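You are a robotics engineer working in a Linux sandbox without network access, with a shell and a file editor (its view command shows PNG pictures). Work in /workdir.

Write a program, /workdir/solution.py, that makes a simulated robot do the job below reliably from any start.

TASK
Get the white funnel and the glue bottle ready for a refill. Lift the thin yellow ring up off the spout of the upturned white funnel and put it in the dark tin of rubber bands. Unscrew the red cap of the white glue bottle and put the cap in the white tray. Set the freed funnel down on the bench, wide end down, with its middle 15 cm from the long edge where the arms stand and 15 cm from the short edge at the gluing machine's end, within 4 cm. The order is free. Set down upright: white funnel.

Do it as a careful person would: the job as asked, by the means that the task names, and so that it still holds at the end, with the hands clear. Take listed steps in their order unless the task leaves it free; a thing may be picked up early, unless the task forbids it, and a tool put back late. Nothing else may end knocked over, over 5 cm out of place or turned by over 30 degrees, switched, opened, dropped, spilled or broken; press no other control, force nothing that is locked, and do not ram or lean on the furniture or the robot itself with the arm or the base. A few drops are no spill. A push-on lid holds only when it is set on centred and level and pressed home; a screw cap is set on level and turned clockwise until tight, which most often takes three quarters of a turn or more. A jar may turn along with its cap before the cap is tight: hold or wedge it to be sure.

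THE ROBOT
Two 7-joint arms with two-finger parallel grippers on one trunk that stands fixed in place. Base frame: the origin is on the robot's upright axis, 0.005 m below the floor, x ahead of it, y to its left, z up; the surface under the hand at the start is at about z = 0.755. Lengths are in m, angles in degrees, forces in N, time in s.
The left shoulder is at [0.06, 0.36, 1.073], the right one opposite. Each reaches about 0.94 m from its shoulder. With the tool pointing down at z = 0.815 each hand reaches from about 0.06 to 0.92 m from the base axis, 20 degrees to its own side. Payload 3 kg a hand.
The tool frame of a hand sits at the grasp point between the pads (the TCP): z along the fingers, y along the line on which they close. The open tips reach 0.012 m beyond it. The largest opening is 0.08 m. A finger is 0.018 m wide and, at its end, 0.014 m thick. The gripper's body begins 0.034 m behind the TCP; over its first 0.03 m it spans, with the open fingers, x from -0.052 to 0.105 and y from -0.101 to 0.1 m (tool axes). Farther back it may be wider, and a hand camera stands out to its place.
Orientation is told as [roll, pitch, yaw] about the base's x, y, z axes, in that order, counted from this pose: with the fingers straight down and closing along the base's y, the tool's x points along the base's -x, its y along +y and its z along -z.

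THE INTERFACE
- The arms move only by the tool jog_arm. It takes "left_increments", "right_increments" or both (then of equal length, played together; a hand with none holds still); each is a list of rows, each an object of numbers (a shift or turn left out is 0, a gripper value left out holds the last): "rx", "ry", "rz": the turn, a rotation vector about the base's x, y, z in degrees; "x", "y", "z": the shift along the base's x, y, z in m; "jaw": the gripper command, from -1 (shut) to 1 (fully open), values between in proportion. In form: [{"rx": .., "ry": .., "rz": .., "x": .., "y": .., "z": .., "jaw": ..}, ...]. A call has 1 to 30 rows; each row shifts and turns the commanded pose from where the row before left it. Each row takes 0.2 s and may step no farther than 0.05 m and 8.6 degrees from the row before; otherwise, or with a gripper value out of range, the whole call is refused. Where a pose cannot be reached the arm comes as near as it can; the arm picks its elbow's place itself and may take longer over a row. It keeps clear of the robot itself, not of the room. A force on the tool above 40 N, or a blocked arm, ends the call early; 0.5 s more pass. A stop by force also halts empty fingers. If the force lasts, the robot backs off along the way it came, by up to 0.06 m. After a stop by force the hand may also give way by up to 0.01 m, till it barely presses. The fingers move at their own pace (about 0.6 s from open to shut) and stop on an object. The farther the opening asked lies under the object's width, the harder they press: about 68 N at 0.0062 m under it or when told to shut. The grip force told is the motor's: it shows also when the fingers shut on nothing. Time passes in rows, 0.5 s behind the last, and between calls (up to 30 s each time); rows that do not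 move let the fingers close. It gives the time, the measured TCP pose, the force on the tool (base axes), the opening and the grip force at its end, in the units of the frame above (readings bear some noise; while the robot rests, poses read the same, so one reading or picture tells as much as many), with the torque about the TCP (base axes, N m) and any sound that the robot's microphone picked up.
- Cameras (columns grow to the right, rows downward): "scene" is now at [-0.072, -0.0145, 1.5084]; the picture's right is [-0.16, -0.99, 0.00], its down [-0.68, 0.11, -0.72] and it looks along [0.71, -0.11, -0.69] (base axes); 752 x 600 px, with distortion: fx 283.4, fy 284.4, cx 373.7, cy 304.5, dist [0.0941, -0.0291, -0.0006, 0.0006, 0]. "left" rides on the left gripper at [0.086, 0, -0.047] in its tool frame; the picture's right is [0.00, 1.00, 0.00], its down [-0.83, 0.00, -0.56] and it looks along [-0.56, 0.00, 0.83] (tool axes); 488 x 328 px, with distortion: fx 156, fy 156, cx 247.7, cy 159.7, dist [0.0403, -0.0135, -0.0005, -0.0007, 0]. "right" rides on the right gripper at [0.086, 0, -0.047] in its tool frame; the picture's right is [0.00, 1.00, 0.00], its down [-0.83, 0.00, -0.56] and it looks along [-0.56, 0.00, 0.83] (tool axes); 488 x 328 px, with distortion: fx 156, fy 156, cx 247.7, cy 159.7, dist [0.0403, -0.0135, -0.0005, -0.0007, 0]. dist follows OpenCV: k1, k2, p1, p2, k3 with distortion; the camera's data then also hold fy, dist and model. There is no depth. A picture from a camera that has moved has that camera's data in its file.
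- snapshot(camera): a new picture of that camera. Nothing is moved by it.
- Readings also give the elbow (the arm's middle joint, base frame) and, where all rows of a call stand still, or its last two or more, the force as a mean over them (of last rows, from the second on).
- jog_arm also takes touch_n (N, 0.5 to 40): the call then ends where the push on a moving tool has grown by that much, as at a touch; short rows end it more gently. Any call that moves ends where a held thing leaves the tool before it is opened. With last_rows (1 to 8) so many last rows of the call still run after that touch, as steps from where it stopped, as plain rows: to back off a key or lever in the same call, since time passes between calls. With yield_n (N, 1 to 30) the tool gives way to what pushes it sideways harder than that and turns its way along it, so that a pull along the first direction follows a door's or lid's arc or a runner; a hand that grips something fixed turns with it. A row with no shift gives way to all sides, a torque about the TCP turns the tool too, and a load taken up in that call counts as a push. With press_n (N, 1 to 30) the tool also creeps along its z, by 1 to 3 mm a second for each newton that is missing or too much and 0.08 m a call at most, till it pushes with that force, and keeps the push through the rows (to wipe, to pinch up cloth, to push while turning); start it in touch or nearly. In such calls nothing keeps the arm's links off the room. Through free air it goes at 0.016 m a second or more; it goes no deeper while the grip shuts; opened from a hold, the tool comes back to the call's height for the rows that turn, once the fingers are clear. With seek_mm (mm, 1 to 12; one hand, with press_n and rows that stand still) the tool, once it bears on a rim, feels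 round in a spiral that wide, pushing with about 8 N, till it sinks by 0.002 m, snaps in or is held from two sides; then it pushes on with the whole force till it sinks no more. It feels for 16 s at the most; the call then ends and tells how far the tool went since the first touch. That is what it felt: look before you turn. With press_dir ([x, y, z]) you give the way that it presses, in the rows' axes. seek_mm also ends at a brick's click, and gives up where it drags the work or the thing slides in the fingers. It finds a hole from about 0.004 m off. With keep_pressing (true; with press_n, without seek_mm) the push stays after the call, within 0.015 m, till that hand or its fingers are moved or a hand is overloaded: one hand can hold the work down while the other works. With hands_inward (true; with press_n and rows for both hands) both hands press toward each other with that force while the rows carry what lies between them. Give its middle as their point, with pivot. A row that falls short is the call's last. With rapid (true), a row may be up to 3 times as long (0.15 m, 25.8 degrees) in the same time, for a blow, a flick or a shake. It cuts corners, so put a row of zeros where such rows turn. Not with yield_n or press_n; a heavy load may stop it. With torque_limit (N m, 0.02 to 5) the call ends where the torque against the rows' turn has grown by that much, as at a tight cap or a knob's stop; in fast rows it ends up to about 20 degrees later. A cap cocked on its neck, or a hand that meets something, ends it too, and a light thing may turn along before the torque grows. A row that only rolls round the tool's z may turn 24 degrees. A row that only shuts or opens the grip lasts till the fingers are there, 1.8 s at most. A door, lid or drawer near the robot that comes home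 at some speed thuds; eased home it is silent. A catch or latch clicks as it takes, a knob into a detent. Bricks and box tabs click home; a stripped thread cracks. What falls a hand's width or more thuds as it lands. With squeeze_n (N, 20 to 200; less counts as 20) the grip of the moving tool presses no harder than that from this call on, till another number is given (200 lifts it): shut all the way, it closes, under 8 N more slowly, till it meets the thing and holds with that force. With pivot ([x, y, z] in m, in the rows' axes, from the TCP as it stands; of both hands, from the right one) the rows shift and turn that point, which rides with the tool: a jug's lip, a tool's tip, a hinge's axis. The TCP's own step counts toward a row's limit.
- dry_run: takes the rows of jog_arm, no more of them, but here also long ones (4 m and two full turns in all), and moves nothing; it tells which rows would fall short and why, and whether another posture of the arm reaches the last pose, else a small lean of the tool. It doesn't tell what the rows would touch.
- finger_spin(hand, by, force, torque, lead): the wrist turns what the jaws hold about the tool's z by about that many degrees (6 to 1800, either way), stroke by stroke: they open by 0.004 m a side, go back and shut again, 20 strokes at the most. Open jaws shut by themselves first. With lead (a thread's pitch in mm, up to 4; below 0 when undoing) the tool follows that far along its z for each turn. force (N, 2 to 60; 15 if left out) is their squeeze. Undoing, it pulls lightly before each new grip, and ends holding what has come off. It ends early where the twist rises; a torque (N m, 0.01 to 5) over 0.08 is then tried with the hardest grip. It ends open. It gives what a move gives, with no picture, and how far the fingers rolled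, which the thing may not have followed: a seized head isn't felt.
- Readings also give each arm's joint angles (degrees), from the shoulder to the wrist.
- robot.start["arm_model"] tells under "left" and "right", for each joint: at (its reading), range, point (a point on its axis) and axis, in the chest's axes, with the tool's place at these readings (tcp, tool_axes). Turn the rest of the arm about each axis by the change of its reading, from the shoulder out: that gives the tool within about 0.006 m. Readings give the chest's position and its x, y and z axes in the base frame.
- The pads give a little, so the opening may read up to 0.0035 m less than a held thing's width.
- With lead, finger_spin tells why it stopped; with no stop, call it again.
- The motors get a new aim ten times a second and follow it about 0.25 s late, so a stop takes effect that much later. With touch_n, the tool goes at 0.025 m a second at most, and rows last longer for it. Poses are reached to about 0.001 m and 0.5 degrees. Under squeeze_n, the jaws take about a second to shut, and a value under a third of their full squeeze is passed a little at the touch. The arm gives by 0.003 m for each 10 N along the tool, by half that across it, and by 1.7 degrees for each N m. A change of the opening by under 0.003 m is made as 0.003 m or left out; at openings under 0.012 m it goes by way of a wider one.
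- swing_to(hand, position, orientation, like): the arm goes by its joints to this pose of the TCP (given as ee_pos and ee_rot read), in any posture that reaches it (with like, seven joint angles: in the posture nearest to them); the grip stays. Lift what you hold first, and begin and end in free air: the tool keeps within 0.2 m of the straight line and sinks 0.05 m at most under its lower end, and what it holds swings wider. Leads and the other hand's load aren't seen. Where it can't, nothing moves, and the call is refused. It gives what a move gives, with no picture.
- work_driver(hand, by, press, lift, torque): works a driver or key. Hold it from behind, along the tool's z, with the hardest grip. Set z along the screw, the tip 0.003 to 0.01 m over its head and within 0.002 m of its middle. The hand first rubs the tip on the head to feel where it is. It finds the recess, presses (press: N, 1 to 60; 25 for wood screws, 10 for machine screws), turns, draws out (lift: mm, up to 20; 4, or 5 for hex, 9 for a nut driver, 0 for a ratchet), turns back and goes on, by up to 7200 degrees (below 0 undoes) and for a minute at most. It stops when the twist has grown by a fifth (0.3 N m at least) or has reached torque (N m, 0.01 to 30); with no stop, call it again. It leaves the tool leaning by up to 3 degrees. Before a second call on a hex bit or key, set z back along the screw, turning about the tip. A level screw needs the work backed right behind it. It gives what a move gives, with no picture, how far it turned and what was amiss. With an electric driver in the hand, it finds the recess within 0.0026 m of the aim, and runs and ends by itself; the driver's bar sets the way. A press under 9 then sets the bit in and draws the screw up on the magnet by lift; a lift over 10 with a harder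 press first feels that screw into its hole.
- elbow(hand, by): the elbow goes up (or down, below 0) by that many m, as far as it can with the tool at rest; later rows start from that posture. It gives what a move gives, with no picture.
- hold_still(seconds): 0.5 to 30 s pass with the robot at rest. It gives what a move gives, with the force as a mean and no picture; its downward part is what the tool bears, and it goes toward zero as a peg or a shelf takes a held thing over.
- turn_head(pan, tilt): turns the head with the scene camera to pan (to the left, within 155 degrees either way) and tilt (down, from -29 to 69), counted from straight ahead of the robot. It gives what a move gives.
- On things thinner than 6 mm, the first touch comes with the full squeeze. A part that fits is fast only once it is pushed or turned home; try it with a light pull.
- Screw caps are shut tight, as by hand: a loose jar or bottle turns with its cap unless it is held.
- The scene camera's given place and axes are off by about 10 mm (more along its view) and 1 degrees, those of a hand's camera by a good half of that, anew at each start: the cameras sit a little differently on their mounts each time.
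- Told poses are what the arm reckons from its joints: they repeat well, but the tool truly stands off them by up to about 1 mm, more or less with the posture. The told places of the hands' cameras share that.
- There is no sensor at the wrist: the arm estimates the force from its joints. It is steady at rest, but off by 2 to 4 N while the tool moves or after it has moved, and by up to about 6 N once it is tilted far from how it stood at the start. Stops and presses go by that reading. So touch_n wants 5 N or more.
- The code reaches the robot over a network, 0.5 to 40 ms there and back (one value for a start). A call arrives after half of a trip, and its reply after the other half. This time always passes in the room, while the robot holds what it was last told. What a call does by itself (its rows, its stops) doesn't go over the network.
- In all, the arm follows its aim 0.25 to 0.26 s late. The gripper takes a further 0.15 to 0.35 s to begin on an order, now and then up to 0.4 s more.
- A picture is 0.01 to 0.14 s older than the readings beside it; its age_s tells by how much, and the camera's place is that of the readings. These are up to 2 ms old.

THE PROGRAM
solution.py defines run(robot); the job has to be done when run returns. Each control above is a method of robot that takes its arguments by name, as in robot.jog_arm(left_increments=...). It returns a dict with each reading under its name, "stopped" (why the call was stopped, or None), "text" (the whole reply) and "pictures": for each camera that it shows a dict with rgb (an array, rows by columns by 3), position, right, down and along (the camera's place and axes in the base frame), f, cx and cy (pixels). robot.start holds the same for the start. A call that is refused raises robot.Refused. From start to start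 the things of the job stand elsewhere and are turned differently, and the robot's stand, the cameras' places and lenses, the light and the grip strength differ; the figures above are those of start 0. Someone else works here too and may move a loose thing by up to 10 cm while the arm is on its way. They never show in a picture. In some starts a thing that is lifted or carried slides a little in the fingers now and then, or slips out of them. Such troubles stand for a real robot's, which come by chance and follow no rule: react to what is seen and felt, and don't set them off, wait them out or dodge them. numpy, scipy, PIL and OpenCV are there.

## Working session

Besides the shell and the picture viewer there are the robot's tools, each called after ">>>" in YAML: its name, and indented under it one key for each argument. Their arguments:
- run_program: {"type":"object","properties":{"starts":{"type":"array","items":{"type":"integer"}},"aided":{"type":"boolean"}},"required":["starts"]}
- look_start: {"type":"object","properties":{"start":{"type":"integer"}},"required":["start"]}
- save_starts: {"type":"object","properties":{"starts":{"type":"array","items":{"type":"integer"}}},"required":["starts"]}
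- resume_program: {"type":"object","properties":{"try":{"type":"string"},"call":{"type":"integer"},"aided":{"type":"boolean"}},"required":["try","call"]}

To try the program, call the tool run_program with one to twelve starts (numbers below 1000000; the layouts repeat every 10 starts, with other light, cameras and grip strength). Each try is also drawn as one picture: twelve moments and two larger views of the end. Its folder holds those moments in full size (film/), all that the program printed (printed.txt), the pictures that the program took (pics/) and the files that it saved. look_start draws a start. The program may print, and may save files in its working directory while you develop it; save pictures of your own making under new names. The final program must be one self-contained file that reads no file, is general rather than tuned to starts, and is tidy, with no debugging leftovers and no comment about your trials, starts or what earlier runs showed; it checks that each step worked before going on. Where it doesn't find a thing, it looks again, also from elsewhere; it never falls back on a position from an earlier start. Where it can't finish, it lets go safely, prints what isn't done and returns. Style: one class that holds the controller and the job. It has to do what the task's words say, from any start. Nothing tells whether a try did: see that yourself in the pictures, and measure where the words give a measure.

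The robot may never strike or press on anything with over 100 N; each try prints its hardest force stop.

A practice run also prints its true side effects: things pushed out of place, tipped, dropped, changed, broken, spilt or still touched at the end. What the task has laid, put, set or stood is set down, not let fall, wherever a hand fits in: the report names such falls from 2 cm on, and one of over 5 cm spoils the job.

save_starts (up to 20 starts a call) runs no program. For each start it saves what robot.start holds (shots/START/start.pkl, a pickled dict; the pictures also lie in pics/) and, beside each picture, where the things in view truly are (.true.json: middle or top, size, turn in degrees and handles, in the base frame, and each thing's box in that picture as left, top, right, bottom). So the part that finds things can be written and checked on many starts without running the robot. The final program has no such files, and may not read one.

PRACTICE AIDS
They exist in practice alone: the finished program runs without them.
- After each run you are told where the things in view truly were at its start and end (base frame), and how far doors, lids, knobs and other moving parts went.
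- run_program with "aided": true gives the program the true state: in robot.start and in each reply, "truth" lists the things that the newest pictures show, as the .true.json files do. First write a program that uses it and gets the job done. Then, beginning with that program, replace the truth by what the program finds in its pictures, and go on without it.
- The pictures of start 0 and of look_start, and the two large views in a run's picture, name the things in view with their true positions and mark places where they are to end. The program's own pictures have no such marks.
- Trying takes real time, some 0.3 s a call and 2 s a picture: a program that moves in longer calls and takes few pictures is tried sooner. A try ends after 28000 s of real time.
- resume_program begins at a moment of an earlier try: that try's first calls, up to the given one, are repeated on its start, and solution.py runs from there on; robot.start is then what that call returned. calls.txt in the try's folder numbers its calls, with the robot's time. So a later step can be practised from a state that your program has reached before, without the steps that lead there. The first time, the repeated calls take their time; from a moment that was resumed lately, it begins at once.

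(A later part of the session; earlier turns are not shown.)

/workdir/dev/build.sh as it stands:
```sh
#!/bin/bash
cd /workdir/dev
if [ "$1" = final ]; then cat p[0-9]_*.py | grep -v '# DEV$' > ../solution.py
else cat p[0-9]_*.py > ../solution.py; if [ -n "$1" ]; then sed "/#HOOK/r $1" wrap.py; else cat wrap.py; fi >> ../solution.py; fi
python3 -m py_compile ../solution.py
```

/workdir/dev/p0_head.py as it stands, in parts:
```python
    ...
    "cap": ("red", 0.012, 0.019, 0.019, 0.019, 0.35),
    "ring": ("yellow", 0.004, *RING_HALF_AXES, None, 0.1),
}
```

```bash
cd /workdir/dev; cat p2_find.py
```

```text
    # ------------------------------------------------------------------ finding things

    @staticmethod
    def tones(view):
        """Brightness, warmth and greenness of each pixel, on a log scale."""
        red, green, blue = cv2.split(np.log(cv2.GaussianBlur(view.rgb.astype(np.float32), (0, 0), 0.7) + 4))
        return np.dstack([(red + green + blue) / 3, red - blue, green - (red + blue) / 2])

    def tones_at(self, view, tones, points):
        pixels = self.project(view, np.reshape(points, (1, -1, 3)))
        return self.sample(tones, pixels)[self.sample(view.free, pixels) > 0.99]

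    @staticmethod
    def settle_tone(samples, tone):
        """The middle of the cluster of samples whose hue is near that of a tone."""
        for _ in range(4):
            near = samples[np.hypot(samples[:, 1] - tone[1], 2 * (samples[:, 2] - tone[2])) < 0.09]
            if len(near) > 30:
                tone = np.median(near, axis=0)
        return tone

    def learn_wood(self, views):
        """Each camera's colour of the bench top: the warmest large patch in front of the robot."""
        patch = self.grid(self.over((0.58, -0.05), 0), 0.2, 0.008)
        for hand in HANDS:
            samples = np.vstack([self.tones_at(v, self.tones(v), patch) for v in views if v.hand == hand])
            warm = samples[samples[:, 1] > np.percentile(samples[:, 1], 65)]
            self.wood[hand] = self.settle_tone(samples, np.median(warm, axis=0))

    def shade(self, view, name):
        """How well each pixel fits a colour, judged against the wood in the same picture."""
        if view.shades is None:
            tones = self.tones(view)
            patch = self.grid(self.over(view.at + 0.1 * view.axes[2], 0), 0.3, 0.008)
            if self.corner is not None:
                patch = patch[self.on_bench(patch)]
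            wood = self.wood[view.hand]
            if patch.size:
                wood = self.settle_tone(self.tones_at(view, tones, patch), wood)
            bright, warm, green = cv2.split((tones - wood).astype(np.float32))
            red, blue = np.exp(bright + warm / 2 - green / 3), np.exp(bright - warm / 2 - green / 3)
            view.shades = {
                "wood": np.exp(-(warm / 0.13) ** 2 - (green / 0.05) ** 2 - (bright / 0.6) ** 2),
                "white": np.clip((bright + 0.05) / 0.3, 0, 1) * np.clip((-warm - 0.05) / 0.15, 0, 1),
                "green": np.clip((cv2.GaussianBlur(green, (0, 0), 1.2) - 0.02) / 0.05, 0, 1) * (warm < 0.15),
                "red": np.clip((warm / 2 - green - 0.2) / 0.25, 0, 1) * np.clip(-green / 0.12, 0, 1),
                "yellow": np.clip(warm / 2 + green + 0.3, 0, 1),
                "white edge": blue,
                "red edge": red - np.exp(bright + 2 * green / 3),
            }
        return view.shades[name]

    def top_view(self, views, shade, points):
        """A shade at points, as a mean over views that favours steep ones, and where it is known."""
        total, weights = np.zeros((2,) + points.shape[:2], np.float32)
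        for view in views:
            pixels, sight = self.project(view, points), view.at - points
            weight = (self.sample(view.free, pixels) > 0.99) * (sight[..., 2] ** 2 / (sight ** 2).sum(-1)) ** 2
            total += weight * self.sample(self.shade(view, shade), pixels)
            weights += weight
        return total / np.maximum(weights, 1e-6), (weights > 0.01).astype(np.float32)

    def find_corner(self, views):
        """Find the bench's near left corner: wood inside both of its edges and none outside."""
        cell, band, along, across = 0.004, 7, 150, 100
        points = self.grid(self.over((0.5, 0.0), 0), 0.9, cell)
        wood, known = self.top_view(views, "wood", points)
        layers, size = np.dstack([wood, known]), len(wood)
        best = (0.3, None, None)
        for yaw in range(-70, 71):
            warp = cv2.getRotationMatrix2D((size // 2, size // 2), -yaw, 1)
            wood, known = cv2.split(cv2.warpAffine(layers, warp, (size, size), flags=cv2.WARP_INVERSE_MAP | 1))
            steps = []
            for axis, box, run, anchor in ((1, (band, 1), (1, along), (0, along - 1)),
                                           (0, (1, band), (across, 1), (0, 0))):
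                mean, sure = (cv2.blur(layer, box, anchor=(0, 0)) for layer in (wood, known))
                step = (mean - np.roll(mean, band, axis)) * (sure + np.roll(sure, band, axis) > 1.99)
                steps.append(cv2.blur(step, run, anchor=anchor))
            score = np.sqrt(np.maximum(steps[0], 0) * np.maximum(-steps[1], 0))
            _, top, _, (column, row) = cv2.minMaxLoc(score)
            if top > best[0]:
                best = (top, points[0, 0, :2] + cell * warp @ (column - 0.5, row - 0.5, 1), yaw)
        self.dbg = best  # DEV
        if best[1] is None:
            return False
        self.corner = best[1]
        self.bench_axes = np.array([self.way(best[2] - 90)[:2], self.way(best[2])[:2]])
        for view in views:
            view.shades = None
        return True

    def from_edges(self, points):
        """Distances of points from the bench's short edge and from its long edge."""
        return (np.asarray(points)[..., :2] - self.corner) @ self.bench_axes.T

    def on_bench(self, points, margin=0.0):
        return self.from_edges(points).min(-1) > margin

    def match(self, views, name, middle, half, height=None):
        """The best match of a thing's outline from above within a square, or None."""
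        shade, usual_height, long, wide, radius, least = LOOKS[name]
        cell = 0.001 if name == "ring" else 0.003
        band = 0.007 if name == "ring" else 0.018
        reach = np.hypot(long, wide) + band
        height = usual_height if height is None else height
        points = self.grid(self.over(middle, height), half + reach, cell)
        value, known = self.top_view(views, shade, points)
        allowed = self.on_bench(points) & (np.abs(points[..., :2] - middle[:2]).max(-1) <= half)
        offsets = self.grid(np.zeros(3), reach, cell)
        best = SimpleNamespace(score=-1.0)
        for yaw in [0] if long == wide else range(0, 180, 3):
            x, y = np.abs(offsets @ self.way(yaw)), np.abs(offsets @ self.way(yaw + 90))
            if radius is None:
                scale = np.hypot(x / long, y / wide) + 1e-6
                slope = np.maximum(np.hypot(x / long ** 2, y / wide ** 2) / scale, 1 / long)
                outward = np.abs(scale - 1) / slope - 0.003
            else:
                outward = np.hypot(np.maximum(x - long + radius, 0), np.maximum(y - wide + radius, 0)) - radius
            score = -1.0
            for zone, fit in ((outward < -cell, value), ((outward > cell) & (outward < band), 1 - value)):
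                zone = zone.astype(np.float32) / zone.sum()
                score = score + cv2.filter2D(fit * known, -1, zone) / np.maximum(cv2.filter2D(known, -1, zone), 0.55)
            _, top, _, (column, row) = cv2.minMaxLoc(np.where(allowed, score, -1))
            if top > best.score:
                best = SimpleNamespace(score=top, at=points[row, column, :2], yaw=float(yaw), height=height)
        self.dbg = best  # DEV
        return best if best.score >= least else None

    def outline(self, view, name, foot):
        """Points on a round thing's outline in a view, with their outward normals in pixels."""
        circle = np.array([self.way(angle) for angle in range(0, 360, 8)])
        hulls = []
        for stack in SHAPES[name]:
            points = np.vstack([foot + height * UP + radius * circle for height, radius in stack])
            seen = (points - view.at) @ view.axes.T
            flat = (seen[:, :2] / np.maximum(seen[:, 2:], 1e-3) * view.lens[0, 0]).astype(np.float32)
            order = cv2.convexHull(flat, returnPoints=False)[:, 0]
            hulls.append((points[order], flat[order]))
        found = []
        for points, flat in hulls:
            sides = np.roll(flat, -1, axis=0) - flat
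            lengths = np.linalg.norm(sides, axis=1)
            ends = np.r_[0, np.cumsum(lengths)]
            for step in np.interp(np.linspace(0, ends[-1], 60, endpoint=False), ends, np.arange(len(ends))):
                k, part = int(step), step % 1
                normal = np.array([sides[k, 1], -sides[k, 0]]) / lengths[k]
                beyond = tuple(map(float, flat[k] + part * sides[k] + 3 * normal))
                if all(other is flat or cv2.pointPolygonTest(other, beyond, True) < -2 for _, other in hulls):
                    found.append(np.r_[points[k] + part * (points[(k + 1) % len(points)] - points[k]), normal])
        found = np.reshape(found, (-1, 5))
        return found[:, :3], found[:, 3:]

    def fit(self, views, name, place, free_height=False):
        """Fit the funnel or the bottle's cap to the edges in views.

        Gives the middle of the thing's foot and the share of its outline that is borne out.
        """
        shade, least = ("white edge", 0.05) if name == "funnel" else ("red edge", 0.06)
        foot, axes = self.over(place, 0), np.eye(3)[:3 if free_height else 2]
        for reach in (14, 8, 4, 4):
            slopes, misses, count = [], [], 0
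            for view in views:
                points, normals = self.outline(view, name, foot)
                if not len(points):
                    continue
                pixels, steps = self.project(view, points), np.arange(-reach, reach + 0.1, 0.25)
                lines = pixels[:, None] + steps[:, None] * normals[:, None]
                profiles = cv2.GaussianBlur(self.sample(self.shade(view, shade), lines), (13, 1), 3)
                drop = -np.gradient(profiles, 0.25, axis=1)
                clear = self.sample(view.free, lines).min(1) > 0.99
                good = clear & (drop.max(1) > least)
                moved = [((self.project(view, points + 0.001 * axis) - pixels) * normals).sum(1) for axis in axes]
                slopes.append(np.transpose(moved)[good] / 0.001)
                misses.append(steps[drop.argmax(1)][good])
                count += clear.sum()
            if sum(map(len, misses)) < 15:
                return foot, 0.0
            slopes, misses, shift = np.vstack(slopes), np.concatenate(misses), np.zeros(len(axes))
            for scale in (reach, reach / 2, reach / 4, 0.7, 0.7):
                weight = 1 / np.hypot(1, (misses - slopes @ shift) / scale)
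                shift = np.linalg.lstsq(slopes * weight[:, None], misses * weight, rcond=None)[0]
            foot = foot + shift @ axes
        return foot, float(np.sum(np.abs(misses - slopes @ shift) < 1.6) / count)

    def spot(self, views, name, half=0.16):
        """Find a thing in views, near where it was last, and note its place. True if found."""
        middle = self.places[name].at if name in self.places and half < 0.5 else np.array([0.6, 0.0])
        if name in ("ring", "cap"):
            found = self.spot_small(views, name, middle, half)
        else:
            found = self.match(views, name, middle, half)
            if found and name in SHAPES:
                foot, share = self.fit(views, name, found.at)
                found.at = foot[:2]
                found = found if share > 0.6 else None
        if found:
            self.places[name] = found
        return bool(found)

    def spot_small(self, views, name, middle, half):
        """The ring or the cap, wherever it lies: on the funnel, on the bands in the tin, or lower."""
        options = []
        if name == "ring" and self.spot(views, "funnel", half):
            options.append(self.match(views, name, self.places["funnel"].at, 0.006, RING_HEIGHT))
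        if not any(options):
            low = LOOKS[name][1]
            found = self.match(views, name, middle, half, low)
            options.append(found if found and not self.lies_in(found.at, "tin") else None)
            found = self.match(views, name, self.places["tin"].at, 0.14, low + 0.028)
            options.append(found if found and self.lies_in(found.at, "tin") else None)
        return max(filter(None, options), key=lambda option: option.score, default=None)

    def confirm(self, hand, name):
        """A close look at the funnel or the bottle; gives by how much it stands off its noted place."""
        place = self.places[name]
        foot, share = self.fit([self.snapshot(hand)], name, place.at)
        shift = foot - self.over(place.at, 0)
        if share < 0.45 or np.linalg.norm(shift) > 0.012:
            raise self.Setback(f"the {name} is no longer where it was seen")
        return shift

    def box_offset(self, points, name):
        """How far points lie outside a container's walls, along it and across it."""
        place = self.places[name]
        axes = np.array([self.way(place.yaw)[:2], self.way(place.yaw + 90)[:2]])
        return np.abs((np.asarray(points)[..., :2] - place.at) @ axes.T) - np.array(BOXES[name][:2]) / 2

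    def lies_in(self, point, name):
        return self.box_offset(point, name).max() < -0.008

    def map_clutter(self, views):
        """Note the patches of the bench that are neither bare wood nor under a thing of the job."""
        points = self.grid(self.over((0.6, 0.0), 0), 0.75, 0.01)
        wood, known = self.top_view(views, "wood", points)
        apart = self.room_by_things(np.dstack([points, np.zeros_like(wood)])) > 0.025
        taken = ((wood < 0.12) & (known > 0) & self.on_bench(points, 0.03) & apart).astype(np.uint8)
        taken = cv2.morphologyEx(taken, cv2.MORPH_OPEN, np.ones((4, 4)))
        self.clutter = cKDTree(points[taken > 0][:, :2])
```

```bash
cd /workdir/dev; cat p3_plan.py p4_move.py
```

```text
    # ------------------------------------------------------------------ planning

    @staticmethod
    def read_arm(start, hand):
        """An arm's chain in the base frame. The elbow is kept short of its stretched position."""
        model, chest, origin = start["arm_model"][hand], np.array(start["chest axes"]), start["chest position"]
        low, high = np.array(model["range"], float).T
        low[3] = 38.0
        axes = np.array(model["axis"]) @ chest
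        return SimpleNamespace(
            at=np.array(model["at"]), low=low, high=high, points=np.array(model["point"]) @ chest + origin,
            axes=axes / np.linalg.norm(axes, axis=1, keepdims=True),
            tcp=np.array(model["tcp"]) @ chest + origin, turn=(np.array(model["tool_axes"]) @ chest).T)

    def chain(self, hand, joints):
        """The tool's place and axes, and each joint's point and axis, in a posture."""
        arm = self.arms[hand]
        turn, shift, points, axes = np.eye(3), np.zeros(3), [], []
        steps = Rotation.from_rotvec(arm.axes * np.radians(joints - arm.at)[:, None]).as_matrix()
        for point, axis, step in zip(arm.points, arm.axes, steps):
            points.append(turn @ point + shift)
            axes.append(turn @ axis)
            turn = turn @ step
            shift = points[-1] - turn @ point
        return turn @ arm.tcp + shift, turn @ arm.turn, np.array(points), np.array(axes)

    def solve(self, hand, pose, joints, easing=0):
        """The posture near the given one for a pose, or None; easing rounds leave the limits."""
        arm = self.arms[hand]
        for count in range(easing + 10):
            tcp, turn, points, axes = self.chain(hand, joints)
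            error = np.r_[pose[0] - tcp, 0.3 * Rotation.from_matrix(pose[1] @ turn.T).as_rotvec()]
            if count >= easing and np.linalg.norm(error) < 0.001:
                return joints
            jacobian = np.vstack([np.cross(axes, tcp - points).T, 0.3 * axes.T])
            inverse = np.linalg.solve(jacobian @ jacobian.T + 1e-4 * np.eye(6), jacobian).T
            pull = np.zeros(7)
            if count < easing:
                pull = -0.3 * ((2 * joints - arm.low - arm.high) / (arm.high - arm.low)) ** 5
                pull[2] -= 0.001 * joints[2]
            step = pull + inverse @ (error - jacobian @ pull)
            joints = np.clip(joints + np.degrees(step) / max(1, np.abs(step).max() / 0.3), arm.low, arm.high)
        return None

    def postures(self, hand, pose):
        """The distinct elbow-up postures that reach a pose."""
        found = []
        if np.linalg.norm(pose[0] - 0.207 * pose[1][:, 2] - self.arms[hand].points[0]) < 0.81:
            for forearm, wrist in ((0, 0), (0, -140), (90, 20), (-90, -40)):
                joints = self.solve(hand, pose, np.array([10.0, 25, 5, 115, forearm, 65, wrist]), 25)
                if joints is not None and all(np.abs(joints - other).max() > 30 for other in found):
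                    found.append(joints)
        return found

    def follow(self, hand, joints, poses):
        """The postures along straight moves through poses, or None if they can't be reached."""
        path, (at, turn) = [joints], self.chain(hand, joints)[:2]
        for next_at, next_turn in poses:
            twist = Rotation.from_matrix(next_turn @ turn.T).as_rotvec()
            count = int(max(np.linalg.norm(next_at - at) / 0.035, np.linalg.norm(twist) / 0.25)) + 1
            for part in np.arange(1, count + 1) / count:
                pose = at + part * (next_at - at), Rotation.from_rotvec(part * twist).as_matrix() @ turn
                path.append(self.solve(hand, pose, path[-1]))
                if path[-1] is None:
                    return None
            at, turn = next_at, next_turn
        return path

    def balls(self, hand, joints):
        """Balls (x, y, z, radius) that fill an arm from the elbow on."""
        tcp, turn, points, axes = self.chain(hand, joints)
        forward, inward = -SIDE[hand] * axes[4], -SIDE[hand] * axes[5]
        arm = [(*(points[3] + aside * axes[3]), 0.065) for aside in (-0.05, 0.05)]
        arm += [(*(points[4] - back * forward + aside * inward), radius) for back, aside, radius in (
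            (0.37, 0, 0.06), (0.3, 0, 0.06), (0.22, 0, 0.06), (0.16, 0.05, 0.05), (0.08, 0.08, 0.045),
            (0, 0.075, 0.055), (0, 0, 0.055))]
        return np.vstack([arm, np.c_[tcp + HAND_BALLS[:, :3] @ turn.T, HAND_BALLS[:, 3]]])

    def room_by_things(self, balls, skip=()):
        """The gap between each ball and the nearest of the funnel, the bottle, the tray and the tin."""
        heights, gaps = balls[..., 2] - self.bench_z, []
        for name in (*BULK, *BOXES):
            if name in skip:
                continue
            if name in BOXES:
                tiers = [(BOXES[name][2], np.linalg.norm(np.maximum(self.box_offset(balls, name), 0), axis=-1))]
            else:
                apart = np.linalg.norm(balls[..., :2] - self.places[name].at, axis=-1)
                tiers = [(top, np.maximum(apart - radius, 0)) for top, radius in BULK[name]]
            gaps += [np.hypot(aside, np.maximum(heights - top, 0)) for top, aside in tiers]
        return np.min(gaps, axis=0) - balls[..., 3]

    def room_by_clutter(self, balls):
        """The gap between each ball and the clutter, which is taken as taller at the bench's back."""
        tops = self.bench_z + np.interp(self.from_edges(balls)[..., 1], (0.52, 0.62), (0.09, 0.25))
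        return np.hypot(self.clutter.query(balls[..., :2])[0], np.maximum(balls[..., 2] - tops, 0)) - balls[..., 3]

    def rate(self, hand, path, skip=(), load=None, other=None):
        """A cost for a path's nearness to joint limits and obstacles; infinite if it would hit."""
        if path is None:
            return np.inf
        arm = self.arms[hand]
        slack = min(np.min(path - arm.low), np.min(arm.high - path))
        balls = np.vstack([self.balls(hand, joints) for joints in path])
        bench = np.min(balls[:, 2] - balls[:, 3]) - self.bench_z
        partner = np.inf
        if other is not None:
            theirs = self.balls(OTHER[hand], other)
            partner = np.min(np.linalg.norm(balls[:, None, :3] - theirs[:, :3], axis=2) - balls[:, 3:] - theirs[:, 3])
        if load is not None:
            tools = [self.chain(hand, joints) for joints in path]
            balls = np.vstack([balls] + [np.c_[tool[0] + load[:, :3] @ tool[1].T, load[:, 3]] for tool in tools])
        things = self.room_by_things(balls, skip).min()
        if slack < 5 or min(bench, things, partner) < 0.003:
            return np.inf
        return (max(0, 22 - slack) / 10 + 100 * max(0, 0.014 - min(bench, partner)) + 50 * max(0, 0.025 - things)
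                + 100 * max(0, 0.01 - self.room_by_clutter(balls).min()))

    def partner(self, hand):
        """The other arm's posture if it has to stay where it is, holding the bottle."""
        return self.joints(OTHER[hand]) if self.held[OTHER[hand]] == "bottle" else None

    @staticmethod
    def cheapest(options, cost_of):
        """The option with the least price plus cost, noted in its total, or None."""
        best = None
        for option in sorted(options, key=lambda option: option.price):
            if best and option.price >= best.total - 0.3:
                break
            option.total = option.price + cost_of(option)
            if option.total < (best.total if best else np.inf):
                best = option
        return best

    def rate_reach(self, option, skip=(), other=None):
        """The cost of coming through an option's poses; notes the postures at the first and the last."""
        best = np.inf
        for joints in self.postures(option.hand, option.poses[-1]):
            path = self.follow(option.hand, joints, option.poses[-2::-1])
            cost = self.rate(option.hand, path, skip, other=other)
            if cost < best:
                best, option.first, option.last = cost, path[-1], joints
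        return best

    def drop_spots(self, name, into):
        """Where a thing may be set down: (price, the point of it that was taken, headings or None)."""
        if into == "tin":
            tin = self.places["tin"]
            return [(0.0, self.over(tin.at, 0.033) + along * self.way(tin.yaw), tin.yaw + np.arange(0, 360, 90))
                    for along in (-0.042, 0.042)]
        if into == "tray":
            tray = self.places["tray"]
            return [(10 * abs(along), self.over(tray.at, 0.011) + along * self.way(tray.yaw), None)
                    for along in (0, -0.035, 0.035)]
        if into == "goal":
            middle, half, cell = self.goal(), 0.018, 0.009
        else:
            middle, half, cell = self.goal() + 0.2 * self.bench_axes[0], 0.12, 0.04
        height, radius = {"funnel": (SPOUT_GRIP_HEIGHT, 0.08), "ring": (0.004, 0.06), "cap": (0.008, 0.06)}[name]
        spots = []
        for point in self.grid(self.over(middle, 0), half, cell).reshape(-1, 3):
            ball = np.r_[point, radius]
            lack = max(0, -min(self.room_by_things(ball, (name,)), self.room_by_clutter(ball)))
            if lack < 0.02 and self.on_bench(point, radius):
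                spots.append((40 * np.linalg.norm(point[:2] - middle) + 200 * lack, point + height * UP, None))
        return spots

    def plan_delivery(self, grip, joints, into):
        """The best way to bring a held thing from a posture down to a spot, or None."""
        at, turn = self.chain(grip.hand, joints)[:2]
        heading, options = self.heading(turn[:, 1]) + 90, []
        for price, point, headings in self.drop_spots(grip.name, into):
            turns = np.arange(-225, 226, 45) if headings is None else np.r_[
                (headings - heading) % 360, (headings - heading) % 360 - 360]
            for by, more_lean, higher in itertools.product(turns, grip.more_leans, (0, 0.045, 0.1, 0.19)):
                end_turn = self.aim(heading + by, grip.lean + more_lean)
                end = point - end_turn @ grip.offset + 0.0004 * more_lean * UP
                hover = end + (grip.hover + higher) * UP
                start = np.r_[at[:2], max(at[2], hover[2])]
                midway = np.r_[(start + hover)[:2] / 2, start[2]], self.aim(heading + by / 2, grip.lean + more_lean / 2)
                options.append(SimpleNamespace(price=price + abs(by) / 180 + more_lean / 15 + 10 * higher,
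                                               poses=[(start, turn), midway, (hover, end_turn)], end=end))

        def cost_of(option):
            path, other = self.follow(grip.hand, joints, option.poses), self.partner(grip.hand)
            cost = self.rate(grip.hand, path, (grip.name,), grip.load, other)
            if np.isfinite(cost):
                descent = self.follow(grip.hand, path[-1], [(option.end, option.poses[-1][1])])
                cost = max(cost, self.rate(grip.hand, descent, (grip.name,), other=other))
            return cost

        return self.cheapest(options, cost_of)

    def make_grip(self, hand, name, point, heading):
        """A way to take a thing from above at a point of it."""
        lean, offset, lift, hover, more_leans = 0.0, np.zeros(3), 0.07, 0.1, (0, 12, 25)
        load = np.array([(0, 0, 0.005, 0.022), (0, 0.025, 0, 0.015), (0, -0.025, 0, 0.015)])
        if name == "funnel":
            lift, hover, more_leans = 0.015, 0.015, (0,)
            load = np.array([(*(0.055 * self.way(angle)[:2]), SPOUT_GRIP_HEIGHT - 0.008, 0.008)
                             for angle in range(0, 360, 20)])
        elif name == "cap":
            offset, lift = 0.005 * UP, 0.04
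        elif point[2] - self.bench_z > 0.06:
            # On the funnel the hand leans, so that its palm stays beside the tip of the spout.
            lean, lift, hover = 35.0, 0.095, 0.12
            offset = self.aim(0, lean).T @ (0.01, 0, 0) + 0.006 * UP
        else:
            offset = 0.0095 * UP
        turn = self.aim(heading, lean)
        tcp = point - turn @ offset
        return SimpleNamespace(hand=hand, name=name, lean=lean, offset=offset, lift=lift, hover=hover, load=load,
                               more_leans=more_leans, poses=[(self.over(tcp, 0.24), turn), (tcp, turn)])

    def plan_grip(self, name, height, into):
        """The best grip on a loose thing, with a view to where it is to go."""
        place, options = self.places[name], []
        headings = (place.yaw, place.yaw + 180) if name == "ring" else range(0, 360, 30)
        for hand, heading in itertools.product(HANDS, headings):
            grip = self.make_grip(hand, name, self.over(place.at, height), heading)
            change = Rotation.from_matrix(grip.poses[0][1] @ self.pose(hand)[1].T).magnitude()
            grip.price = 0.3 * change + 0.5 * (hand != self.busy_hand)
            options.append(grip)

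        def cost_of(grip):
            cost = self.rate_reach(grip, ("funnel",) if height > 0.06 else ())
            if np.isfinite(cost):
                tcp, turn = grip.poses[-1]
                lifted = self.follow(grip.hand, grip.last, [(tcp + grip.lift * UP, turn)])
                delivery = lifted and self.plan_delivery(grip, lifted[-1], into)
                cost += delivery.total if delivery else 20
            return cost

        return self.need(self.cheapest(options, cost_of), f"no way to take the {name}")

    def plan_cap_grip(self, hand, place, other):
        """The grip on the cap of a bottle at a place, with room for the wrist to turn both ways."""
        outward = self.heading(place - self.arms[hand].points[0, :2])
        grip = self.make_grip(hand, "cap", self.over(place, CAP_HEIGHT), outward + 180 - 45 * SIDE[hand])
        grip.total = self.rate_reach(grip, ("bottle",), other)
        if np.isfinite(grip.total):
            rolls = [np.r_[grip.last[:6], roll] for roll in range(-180, 91, 30)]
            grip.total = max(grip.total, self.rate(hand, rolls, ("bottle",), other=other))
        return grip

    def plan_side_hold(self):
        """Which hand holds the bottle, from which side, and where the other can reach its cap."""
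        home, options = self.places["bottle"].at, []
        shifts = [np.zeros(2)] + [far * self.way(angle)[:2] for far in (0.05, 0.1, 0.15, 0.21, 0.28, 0.36)
                                  for angle in range(0, 360, 20)]
        for hand, shift in itertools.product(HANDS, shifts):
            if np.linalg.norm(home + shift - self.arms[OTHER[hand]].points[0, :2]) > 0.79:
                continue
            if shift.any():
                trail = np.array([(*self.over(home + part * shift, 0), 0.033) for part in np.linspace(0.2, 1, 12)])
                if (min(self.room_by_things(trail, ("bottle",)).min(), self.room_by_clutter(trail).min()) < 0.015
                        or not self.on_bench(trail[-1], 0.06)):
                    continue
            outward = self.heading(home - self.arms[hand].points[0, :2])
            for bend in (-45, -30, 20, 35, 50, 65, 80, 95, 110, 125):
                turn = self.aim(outward - SIDE[hand] * bend, 89)
                tcp = self.over(home, BOTTLE_GRIP_HEIGHT) - 0.004 * turn[:, 2]
                before = self.over(tcp - 0.085 * turn[:, 2], BOTTLE_GRIP_HEIGHT)
                options.append(SimpleNamespace(
                    hand=hand, home=home, shift=np.r_[shift, 0],
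                    poses=[(self.over(before, 0.34), turn), (before, turn), (tcp, turn)],
                    price=abs(bend - 75) / 60 + 1.0 * shift.any() + 6 * np.linalg.norm(shift)))
        reaches = {}

        def cost_of(hold):
            tcp, turn = hold.poses[-1]
            key = hold.hand, turn.tobytes()
            if key not in reaches:
                reaches[key] = self.rate_reach(hold, ("bottle",)), hold
            cost, like = reaches[key]
            if not np.isfinite(cost):
                return cost
            hold.first, path = like.first, self.follow(hold.hand, like.last, [(tcp + hold.shift, turn)])
            cost = max(cost, self.rate(hold.hand, path, ("bottle",)))
            if not np.isfinite(cost):
                return cost
            turner = OTHER[hold.hand]
            to_tray = np.linalg.norm(self.places["tray"].at - self.arms[turner].points[0, :2])
            return (cost + self.plan_cap_grip(turner, home + hold.shift[:2], path[-1]).total
                    + np.interp(to_tray, (0.78, 0.86, 0.9), (0, 1, 4)))

        return self.need(self.cheapest(options, cost_of), "no way to hold the bottle")

    # ------------------------------------------------------------------ moving

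    def need(self, result, complaint):
        if not result:
            raise self.Setback(complaint)
        return result

    def call(self, control, **arguments):
        """Use one of the robot's controls and keep its readings; gives why it stopped, if it did."""
        self.state = getattr(self.robot, control)(**arguments)
        return self.state["stopped"]

    def pose(self, hand):
        turn = Rotation.from_euler("xyz", self.state[f"{hand}_ee_rot"], degrees=True).as_matrix()
        return np.array(self.state[f"{hand}_ee_pos"]), turn @ FINGERS_DOWN

    def joints(self, hand):
        return np.array(self.state[f"{hand}_joint angles"])

    def gap(self, hand):
        return self.state[f"{hand}_finger_gap"]

    def snapshot(self, hand):
        self.call("hold_still", seconds=0.5)
        return self.make_view(hand, self.robot.snapshot(camera=hand)["pictures"][hand])

    def move_hands(self, targets, pace=0.035, **limits):
        """Move hands together in straight lines to poses; gives why they stopped early, if they did."""
        ways = {}
        for hand, (at, turn) in targets.items():
            now, now_turn = self.pose(hand)
            twist = np.zeros(3) if turn is None else Rotation.from_matrix(turn @ now_turn.T).as_rotvec(degrees=True)
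            ways[hand] = np.r_[at - now, twist]
        count = 1 + int(max(max(np.linalg.norm(way[:3]) / pace, np.linalg.norm(way[3:]) / 8) for way in ways.values()))
        for done in range(0, count, 30):
            rows = {f"{hand}_increments": [dict(zip(("x", "y", "z", "rx", "ry", "rz"), (way / count).tolist()))]
                    * min(30, count - done) for hand, way in ways.items()}
            if self.call("jog_arm", **rows, **limits):
                return self.state["stopped"]
        return None

    def move(self, hand, at, turn=None, pace=0.035):
        """A straight move that has to arrive, with what the hand holds still in it."""
        self.move_hands({hand: (at, turn)}, pace)
        self.check_hold(hand)
        self.need(np.linalg.norm(self.pose(hand)[0] - at) < 0.008, f"the {hand} hand fell short of its aim")

    def feel(self, hand, at, turn=None, slack=0.003):
        """Go slowly to a point until a touch; True if the hand came within the slack of it."""
        for touch in (5, 8):
            self.move_hands({hand: (at, turn)}, 0.004, touch_n=touch)
            self.check_hold(hand)
            if np.linalg.norm(self.pose(hand)[0] - at) < slack:
                return True
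        return False

    def set_jaws(self, hand, gap, squeeze=20):
        self.call("jog_arm", **{f"{hand}_increments": [{"jaw": min(1.0, gap / 0.04 - 1)}, {}]}, squeeze_n=squeeze)

    def take(self, hand, name, squeeze):
        self.set_jaws(hand, 0, squeeze)
        for _ in range(4):
            before = self.gap(hand)
            self.call("hold_still", seconds=0.5)
            if before - self.gap(hand) < 0.0005:
                break
        self.held[hand] = name
        self.check_hold(hand)

    def check_hold(self, hand):
        """Raise a setback if the fingers' opening tells that a held thing is not between them."""
        name = self.held[hand]
        if name and not (GRIP_GAPS[name][0] < self.gap(hand) < GRIP_GAPS[name][1]
                         and self.state[f"{hand}_grasp_force"] > 3):
            self.held[hand] = None
            self.places[name].at = self.pose(hand)[0][:2]
            raise self.Setback(f"the {name} is not in the {hand} hand")

    def release(self, hand, by=0.016):
        self.held[hand] = None
        self.set_jaws(hand, self.gap(hand) + by)

    def rise(self, hand, height=0.24):
        at = self.pose(hand)[0]
        if at[2] < self.bench_z + height - 0.01:
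            self.move_hands({hand: (self.over(at, height), None)})

    def swing(self, hand, pose, joints):
        """Go up over everything, and then by the joints to a pose; True if the arm got there."""
        if np.abs(joints - self.joints(hand)).max() < 20 and self.pose(hand)[0][2] > self.bench_z + 0.22:
            self.move_hands({hand: pose})
        else:
            self.rise(hand)
            angles = Rotation.from_matrix(pose[1] @ FINGERS_DOWN).as_euler("xyz", degrees=True)
            try:
                self.call("swing_to", hand=hand, position=pose[0].tolist(), orientation=angles.tolist(),
                          like=joints.tolist())
            except self.robot.Refused:
                return False
        return np.linalg.norm(self.pose(hand)[0] - pose[0]) < 0.01

    def park(self, hand):
        """Put a hand high up on its own side, out of the other's way."""
        pose = self.over((0.46, 0.47 * SIDE[hand]), 0.36), self.aim(180)
        if np.linalg.norm(self.pose(hand)[0] - pose[0]) > 0.02:
            if not self.swing(hand, pose, self.postures(hand, pose)[0]):
                self.move_hands({hand: pose})

    def go_to(self, option):
        """Bring a hand to the first pose of a planned reach."""
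        hand = self.busy_hand = option.hand
        if self.partner(hand) is None:
            self.park(OTHER[hand])
        if not self.swing(hand, option.poses[0], option.first):
            self.park(hand)
            if not self.swing(hand, option.poses[0], option.first):
                self.move(hand, *option.poses[0])
```

```bash
cd /workdir/dev; cat p5_job.py wrap.py
```

```text
    # ------------------------------------------------------------------ looking

    def look_round(self, shift=0.0):
        """Views of the whole working area, by both hands from several sides."""
        views = []
        for x, y, height, turn, lean in SURVEY:
            self.move_hands({hand: (self.over((x + shift / 2, side * y + shift - 0.03), height + abs(shift) / 2),
                                    self.aim(180 + side * turn, lean)) for hand, side in SIDE.items()})
            views += [self.snapshot(hand) for hand in HANDS]
        return views

    def survey(self):
        """Calibrate the cameras, and find the bench and the things on it."""
        earlier = []
        for shift in (0.0, -0.1, 0.08):
            views = self.look_round(shift)
            earlier += views
            if not self.calibrate(earlier):
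                continue
            self.learn_wood(views)
            if self.find_corner(earlier):
                for name in (*BULK, *BOXES):
                    any(self.spot(some, name, 0.6) for some in (views, views[-4:]))
                feet = [self.fit(views, name, self.places[name].at, True) for name in BULK if name in self.places]
                heights = [foot[2] for foot, share in feet if share > 0.6]
                if heights and len(self.places) == 4:
                    self.bench_z = float(np.mean(heights))
                    self.need(self.find_corner(earlier), "the corner of the bench was lost")
                    self.map_clutter(views)
                    self.places["ring"] = SimpleNamespace(at=self.places["funnel"].at, height=RING_HEIGHT)
                    return
        raise self.Setback("the bench or a thing on it was not found")

    def look_at(self, place, turn):
        """A view of a place from above, by a free hand, turned by an angle from its easiest heading."""
        options = []
        for hand, lean, more in itertools.product(HANDS, (30, 15, 0, -10), (0, -30, 30)):
            if not self.held[hand]:
                outward = place - self.arms[hand].points[0, :2]
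                axes = self.aim(self.heading(outward) + 180 + turn + more, lean)
                sight = axes @ CAMERA_ALONG
                tcp = self.over(place, 0.06) + 0.26 * sight / sight[2] - axes @ CAMERA_AT
                options.append(SimpleNamespace(hand=hand, poses=[(tcp, axes)], price=(
                    (30 - lean) / 30 + abs(more) / 60 + np.linalg.norm(outward) + 0.6 * (hand != self.busy_hand))))
        best = self.cheapest(options, lambda option: self.rate_reach(option, other=self.partner(option.hand)))
        if not best:
            return []
        self.go_to(best)
        return [self.snapshot(best.hand)]

    def views_of(self, place):
        """Ever more thorough looks at a place, each with the half width of the area to search."""
        if self.busy_hand:
            tcp, turn = self.pose(self.busy_hand)
            sight = self.over(place, 0.04) - tcp - turn @ CAMERA_AT
            if -sight[2] > 0.15 and min(-sight[2], sight @ turn @ CAMERA_ALONG) > 0.85 * np.linalg.norm(sight):
                yield [self.snapshot(self.busy_hand)], 0.16
        for turn in (0, 70, -70):
            yield self.look_at(place, turn), 0.16 if turn == 0 else 0.25
        if not any(self.held.values()):
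            for hand in HANDS:
                self.park(hand)
            yield self.look_round(), 0.6

    def find(self, *names, beside=None):
        """Look until one of the things is seen, and give its name; also notes a thing beside it."""
        for views, half in self.views_of(self.places[names[0]].at):
            if beside:
                self.spot(views, beside, half)
            for name in names:
                if self.spot(views, name, half):
                    return name
        raise self.Setback(f"the {names[0]} was not found")

    # ------------------------------------------------------------------ taking and setting down

    def hover_over(self, name, height, into):
        """Bring a hand over a thing, planning anew until it lies where the plan has it."""
        for _ in range(4):
            planned = self.places[name].at
            grip = self.plan_grip(name, height, into)
            self.go_to(grip)
            self.set_jaws(grip.hand, 0.056)
            self.need(self.spot([self.snapshot(grip.hand)], name), f"the {name} is not under the hand")
            if np.linalg.norm(self.places[name].at - planned) < 0.015:
                return grip
        raise self.Setback(f"the {name} does not stay in one place")

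    def pick(self, name, height, into):
        """Take the ring, the funnel or the loose cap from above, and lift it."""
        grip = self.hover_over(name, height, into)
        hand, turn, at_funnel = grip.hand, grip.poses[0][1], height > 0.06
        for clear in (0.075 if name == "ring" else 0.05, 0.0):
            place = self.places[name]
            if name == "ring":
                heading = self.heading(turn[:, 1]) + 90
                by = (place.yaw - heading + 90) % 180 - 90
                self.need(abs(by) < 20, "the ring has turned")
                turn = self.aim(heading + by, grip.lean)
            tcp = self.over(self.places["funnel"].at if at_funnel else place.at, height) - turn @ grip.offset
            if clear:
                self.move(hand, tcp + clear * UP, turn)
                seen = self.spot([self.snapshot(hand)], name, 0.03)
                self.need(seen and np.linalg.norm(self.places[name].at - place.at) < 0.015, f"the {name} has moved")
        self.move(hand, tcp + 0.03 * UP, turn, 0.015)
        self.need(self.feel(hand, tcp, turn, 0.005 if at_funnel else 0.015), f"the fingers met something by the {name}")
        if at_funnel:
            self.confirm(hand, "funnel")
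        self.take(hand, name, 25 if name == "ring" else 30)
        self.move(hand, self.pose(hand)[0] + grip.lift * UP, pace=0.012)
        return grip

    def deliver(self, grip, into):
        """Carry a held thing to its spot, lower it until it touches, and let go."""
        hand = grip.hand
        for _ in range(4):
            way = self.plan_delivery(grip, self.joints(hand), into)
            if not way:
                into = "bench"
                way = self.need(self.plan_delivery(grip, self.joints(hand), into), f"no way on with the {grip.name}")
            for at, turn in way.poses:
                if np.linalg.norm(at - self.pose(hand)[0]) > 0.003 or turn is not way.poses[0][1]:
                    self.move(hand, at, turn, 0.025)
            shift = self.find_below(hand, into) if into in BOXES else np.zeros(3)
            if shift is not None:
                break
        else:
            raise self.Setback(f"the {into} does not stay in one place")
        end = way.end + shift
        if grip.hover > 0.03:
            self.move(hand, end + 0.03 * UP, pace=0.02)
        self.need(self.feel(hand, end - 0.012 * UP, slack=0.036), f"the {grip.name} met something on its way down")
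        self.places[grip.name].at = self.pose(hand)[0][:2]
        self.release(hand, 0.035 if grip.name == "funnel" else 0.014)
        self.move(hand, self.pose(hand)[0] + 0.04 * UP, pace=0.012)
        self.rise(hand, 0.2 if grip.name == "funnel" else 0.16)

    def find_below(self, hand, name):
        """Check the container under a loaded hand; gives its small shift, or None if a new way is needed."""
        before = self.places[name]
        if self.spot([self.snapshot(hand)], name):
            shift, by = self.places[name].at - before.at, (self.places[name].yaw - before.yaw + 90) % 180 - 90
            return np.r_[shift, 0] if np.linalg.norm(shift) < 0.015 and abs(by) < 10 else None
        for height in (0.24, 0.32):
            at = self.pose(hand)[0]
            self.rise(hand, 0.24)
            self.move(hand, self.over(0.9 * at + 0.1 * self.arms[hand].points[0], height))
            if self.spot([self.snapshot(hand)], name, 0.25):
                return None
        raise self.Setback(f"the {name} was not found")

    # ------------------------------------------------------------------ the bottle

    def hold_bottle(self):
        """Take the bottle from the side, and stand it where the other hand reaches its cap."""
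        for _ in range(4):
            hold = self.plan_side_hold()
            hand, turn = hold.hand, hold.poses[0][1]
            self.rise(hand, 0.34)
            self.go_to(hold)
            self.set_jaws(hand, 0.08)
            self.need(self.spot([self.snapshot(hand)], "bottle"), "the bottle is not before the hand")
            if np.linalg.norm(self.places["bottle"].at - hold.home) < 0.012:
                break
        else:
            raise self.Setback("the bottle does not stay in one place")
        self.places["bottle"].at, self.side_hold = hold.home, hold
        before, tcp = hold.poses[1][0], hold.poses[2][0]
        for height in (0.235, 0.15, BOTTLE_GRIP_HEIGHT):
            self.move(hand, self.over(before, height), turn, 0.025)
            shift = self.confirm(hand, "bottle")
        aside = turn[:, 1] * (turn[:, 1] @ shift)
        self.move(hand, (before + tcp) / 2 + aside, turn, 0.015)
        aside = turn[:, 1] * (turn[:, 1] @ self.confirm(hand, "bottle"))
        self.need(self.feel(hand, tcp + aside, turn, 0.005), "the fingers met something by the bottle")
        self.take(hand, "bottle", 50)
        hold.taken_at = self.pose(hand)[0]
        self.shift_bottle(hold.shift)

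    def shift_bottle(self, shift):
        """Stand the held bottle at a shift from where it was taken, carrying it just off the bench."""
        hold = self.side_hold
        at, end = self.pose(hold.hand)[0], hold.taken_at + shift
        if np.linalg.norm((end - at)[:2]) > 0.01:
            self.move(hold.hand, at + 0.008 * UP, pace=0.004)
            self.move(hold.hand, np.r_[end[:2], at[2] + 0.008], pace=0.012)
            self.feel(hold.hand, np.r_[end[:2], at[2] - 0.002], slack=0.012)
        self.places["bottle"].at = hold.home + shift[:2]

    def leave_bottle(self):
        """Stand the bottle back in its place, open the hand, and draw it back and up."""
        hold = self.side_hold
        if self.held[hold.hand]:
            self.shift_bottle(np.zeros(3))
        self.release(hold.hand, 0.08)
        at, turn = self.pose(hold.hand)
        back = np.clip(0.089 - (self.places["bottle"].at - at[:2]) @ turn[:2, 2], 0, 0.089)
        self.move_hands({hold.hand: (at - back * turn[:, 2], None)}, 0.015)
        self.rise(hold.hand, 0.34)
        self.side_hold = None

    def unscrew(self):
        """Unscrew the cap of the held bottle and lift it off; gives the grip on it."""
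        hand, bottle = OTHER[self.side_hold.hand], self.places["bottle"]
        grip = self.plan_cap_grip(hand, bottle.at, self.partner(hand))
        self.need(np.isfinite(grip.total), "no way to the cap")
        self.go_to(grip)
        self.set_jaws(hand, 0.052)
        turn = grip.poses[0][1]
        for clear in (0.03, 0.0):
            bottle.at = bottle.at + self.confirm(hand, "bottle")[:2]
            tcp = self.over(bottle.at, CAP_HEIGHT + clear) - turn @ grip.offset
            self.need(self.feel(hand, tcp, turn), "the fingers met something by the cap")
        self.places["cap"] = SimpleNamespace(at=bottle.at)
        for force in (45, 60, 60):
            self.call("finger_spin", hand=hand, by=-720, force=force, torque=2.5, lead=-4)
            if "come off" in self.state["text"]:
                break
        else:
            raise self.Setback("the cap does not come off")
        self.take(hand, "cap", 30)
        self.need(self.feel(hand, self.pose(hand)[0] + 0.018 * UP), "the cap still hangs on the bottle")
        self.move(hand, self.over(self.pose(hand)[0], CAP_HEIGHT + 0.06), pace=0.02)
        return grip

    # ------------------------------------------------------------------ the job

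    def goal(self):
        return self.corner + GOAL_FROM_EDGES * self.bench_axes.sum(0)

    def ring_is_in_tin(self):
        self.find("ring", beside="tin")
        return self.lies_in(self.places["ring"].at, "tin")

    def put_ring_in_tin(self):
        self.deliver(self.pick("ring", self.places["ring"].height, "tin"), "tin")

    def funnel_is_in_place(self):
        self.find("funnel")
        return np.linalg.norm(self.places["funnel"].at - self.goal()) < (0.028 if self.funnel_set else 0.0)

    def put_funnel_in_place(self):
        self.deliver(self.pick("funnel", SPOUT_GRIP_HEIGHT, "goal"), "goal")
        self.funnel_set = True

    def cap_is_in_tray(self):
        if "cap" not in self.places:
            self.find("bottle")
            return False
        if self.find("cap", "bottle", beside="tray") == "bottle":
            del self.places["cap"]
            return False
        return self.lies_in(self.places["cap"].at, "tray")

    def put_cap_in_tray(self):
        if "cap" in self.places:
            self.deliver(self.pick("cap", self.places["cap"].height - 0.003, "tray"), "tray")
        else:
            self.hold_bottle()
            self.deliver(self.unscrew(), "tray")
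            self.let_go()

    def let_go(self):
        """Set down whatever is held, and get the hands clear of the things."""
        for hand in sorted(HANDS, key=lambda hand: bool(self.side_hold and self.side_hold.hand == hand)):
            if self.side_hold and self.side_hold.hand == hand:
                self.park(OTHER[hand])
                with contextlib.suppress(self.Setback):
                    self.leave_bottle()
                if self.side_hold:
                    self.held[hand] = None
                    self.leave_bottle()
                continue
            name = self.held[hand]
            if name:
                self.places[name].at = self.pose(hand)[0][:2]
                self.move_hands({hand: (self.over(self.pose(hand)[0], 0.012), None)}, 0.005, touch_n=6)
            if name or self.state[f"{hand}_grasp_force"] > 3:
                self.release(hand, 0.02)
            self.rise(hand)

    def work(self):
        """Do each part until a look shows it done, then look at them all again; gives what isn't done."""
        parts = {"the ring is not in the tin": (self.ring_is_in_tin, self.put_ring_in_tin),
                 "the funnel is not in its place": (self.funnel_is_in_place, self.put_funnel_in_place),
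                 "the cap is not in the tray": (self.cap_is_in_tray, self.put_cap_in_tray)}
        self.undone, tries, unchecked = set(parts), dict.fromkeys(parts, 0), list(parts)
        self.survey()
        while unchecked:
            part = unchecked[0]
            is_done, do = parts[part]
            try:
                if is_done():
                    self.undone.discard(part)
                    unchecked.remove(part)
                    continue
                self.undone.add(part)
                if tries[part] < MOST_TRIES:
                    unchecked += [other for other in parts if other not in unchecked and tries[other] <= MOST_TRIES]
                    do()
            except (self.Setback, self.robot.Refused) as setback:
                print(f"Setback: {setback}")
                self.undone.add(part)
                self.let_go()
            tries[part] += 1
            if tries[part] > MOST_TRIES:
                unchecked.remove(part)

    def run(self):
        try:
            self.work()
        except (self.Setback, self.robot.Refused) as setback:
            print(f"Stopped: {setback}")
        with contextlib.suppress(self.robot.Refused):
            self.let_go()
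            for hand in HANDS:
                self.park(hand)
        print("Not done: " + "; ".join(sorted(self.undone)) if self.undone else "Done.")


def run(robot):
    RefillJob(robot).run()


def run(robot):
    import pickle,time,traceback
    LOG=open('log.txt','w'); T={}; views=[]; hist=[]
    N={'ring':'yellow pull ring','funnel':'white funnel','bottle':'glue bottle','tray':'white work tray','tin':'rubber band tin','cap':'red bottle cap'}
    def log(*a): print(*a,file=LOG,flush=True)
    def mm(v): return np.round(np.asarray(v,float)*1e3,1).tolist()
    def note(x):
        for o in x.get('truth') or []:
            p=T.get(o['name'])
            if o['name'] in N.values() and p and (np.linalg.norm(np.subtract(p['centre'],o['centre']))>.004 or abs(p['tilt']-o['tilt'])>4): log('      TRUTH',o['name'],o['centre'],o['yaw'],o['tilt'])
            T[o['name']]=o
    def true(n):
        o=T.get(N[n])
        if not o: return np.full(2,np.nan)
        return np.array(o['centre'][:2])-(0.01*RefillJob.way(o['yaw'])[:2] if n=='funnel' else 0)
    class R:
        start=robot.start; Refused=robot.Refused; n=0
        def __getattr__(s,k):
            def f(**a):
                try: x=getattr(robot,k)(**a)
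                except robot.Refused as e: log('  REFUSED',k,a.get('hand'),e); raise
                R.n+=1; note(x)
                if k not in('snapshot','hold_still'):
                    for h in HANDS:
                        if a.get('hand')==h or h+'_increments' in a:
                            log(' #%d %.0fs'%(R.n,x['time_s']),k[:5],h[0],x[h+'_ee_pos'],'F',x[h+'_wrist_force'],'g',x[h+'_finger_gap'],x[h+'_grasp_force'],'q',np.round(x[h+'_joint angles']).astype(int).tolist(),('like %s'%np.round(a['like']).astype(int).tolist()) if 'like' in a else '',x.get('fingers rolled',''),('STOP '+x['stopped'][:110]) if x['stopped'] else '')
                return x
            return f
    note(robot.start)
    class J(RefillJob):
        def make_view(s,h,p):
            v=super().make_view(h,p); views.append(dict(hand=h,n=R.n,tool=v.tool,gap=v.gap,at=v.told_at,T={k:T.get(n) for k,n in N.items()})); return v
        def match(s,V,n,m,half,*a,**k):
            r=super().match(V,n,m,half,*a,**k); b=s.dbg
            if hasattr(b,'at'): log('   match v%d'%(len(views)-1),n,'%.2f'%b.score,'h %.3f'%b.height,'ok' if r else 'NO',b.at.round(3).tolist(),b.yaw,'err',mm(b.at-true(n)))
            return r
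        def fit(s,V,n,p,*a,**k):
            r=super().fit(V,n,p,*a,**k); log('   fit v%d'%(len(views)-1),n,'%.2f'%r[1],r[0].round(4).tolist(),'err',mm(r[0][:2]-true(n))); return r
        def map_clutter(s,V):
            super().map_clutter(V); log('BENCH z %.4f'%s.bench_z,'true',T.get('bench back strip',{}).get('top'),'goal',s.goal().round(4).tolist())
    def traced(name):
        f=getattr(RefillJob,name)
        def g(s,*a,**k):
            t=time.time(); depth[0]+=name.startswith('plan')
            if not name.startswith('plan'): log('>',name,[x for x in a if isinstance(x,(str,int,float))])
            try: r=f(s,*a,**k)
            except RefillJob.Setback as e: log('SETBACK in',name,e); raise
            finally: depth[0]-=name.startswith('plan')
            if name.startswith('plan') and not depth[0]: log('>',name,'%.1fs'%(time.time()-t),r and {k:(np.round(v,2).tolist() if not isinstance(v,str) else v) for k,v in vars(r).items() if k in('hand','price','total','shift','end')})
            return r
        setattr(J,name,g)
    depth=[0]
    for n in 'plan_grip plan_delivery plan_side_hold plan_cap_grip pick deliver hold_bottle unscrew leave_bottle let_go find'.split(): traced(n)
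    j=J(R())
    #HOOK
    try: j.run()
    except Exception: log(traceback.format_exc()); print('CRASH')
    pickle.dump(dict(views=views,T=T,**{k:getattr(j,k) for k in('mounts','wood','corner','bench_axes','bench_z','places','clutter','arms')}),open('state.pkl','wb'))
```

```bash
cd /workdir/dev; sed -i 's/\*RING_HALF_AXES, None, 0.1)/*RING_HALF_AXES, None, 0.17)/' p0_head.py; ./build.sh; grep -n '"ring": ("yellow' ../solution.py
```

```text
63:    "ring": ("yellow", 0.004, *RING_HALF_AXES, None, 0.17),
```

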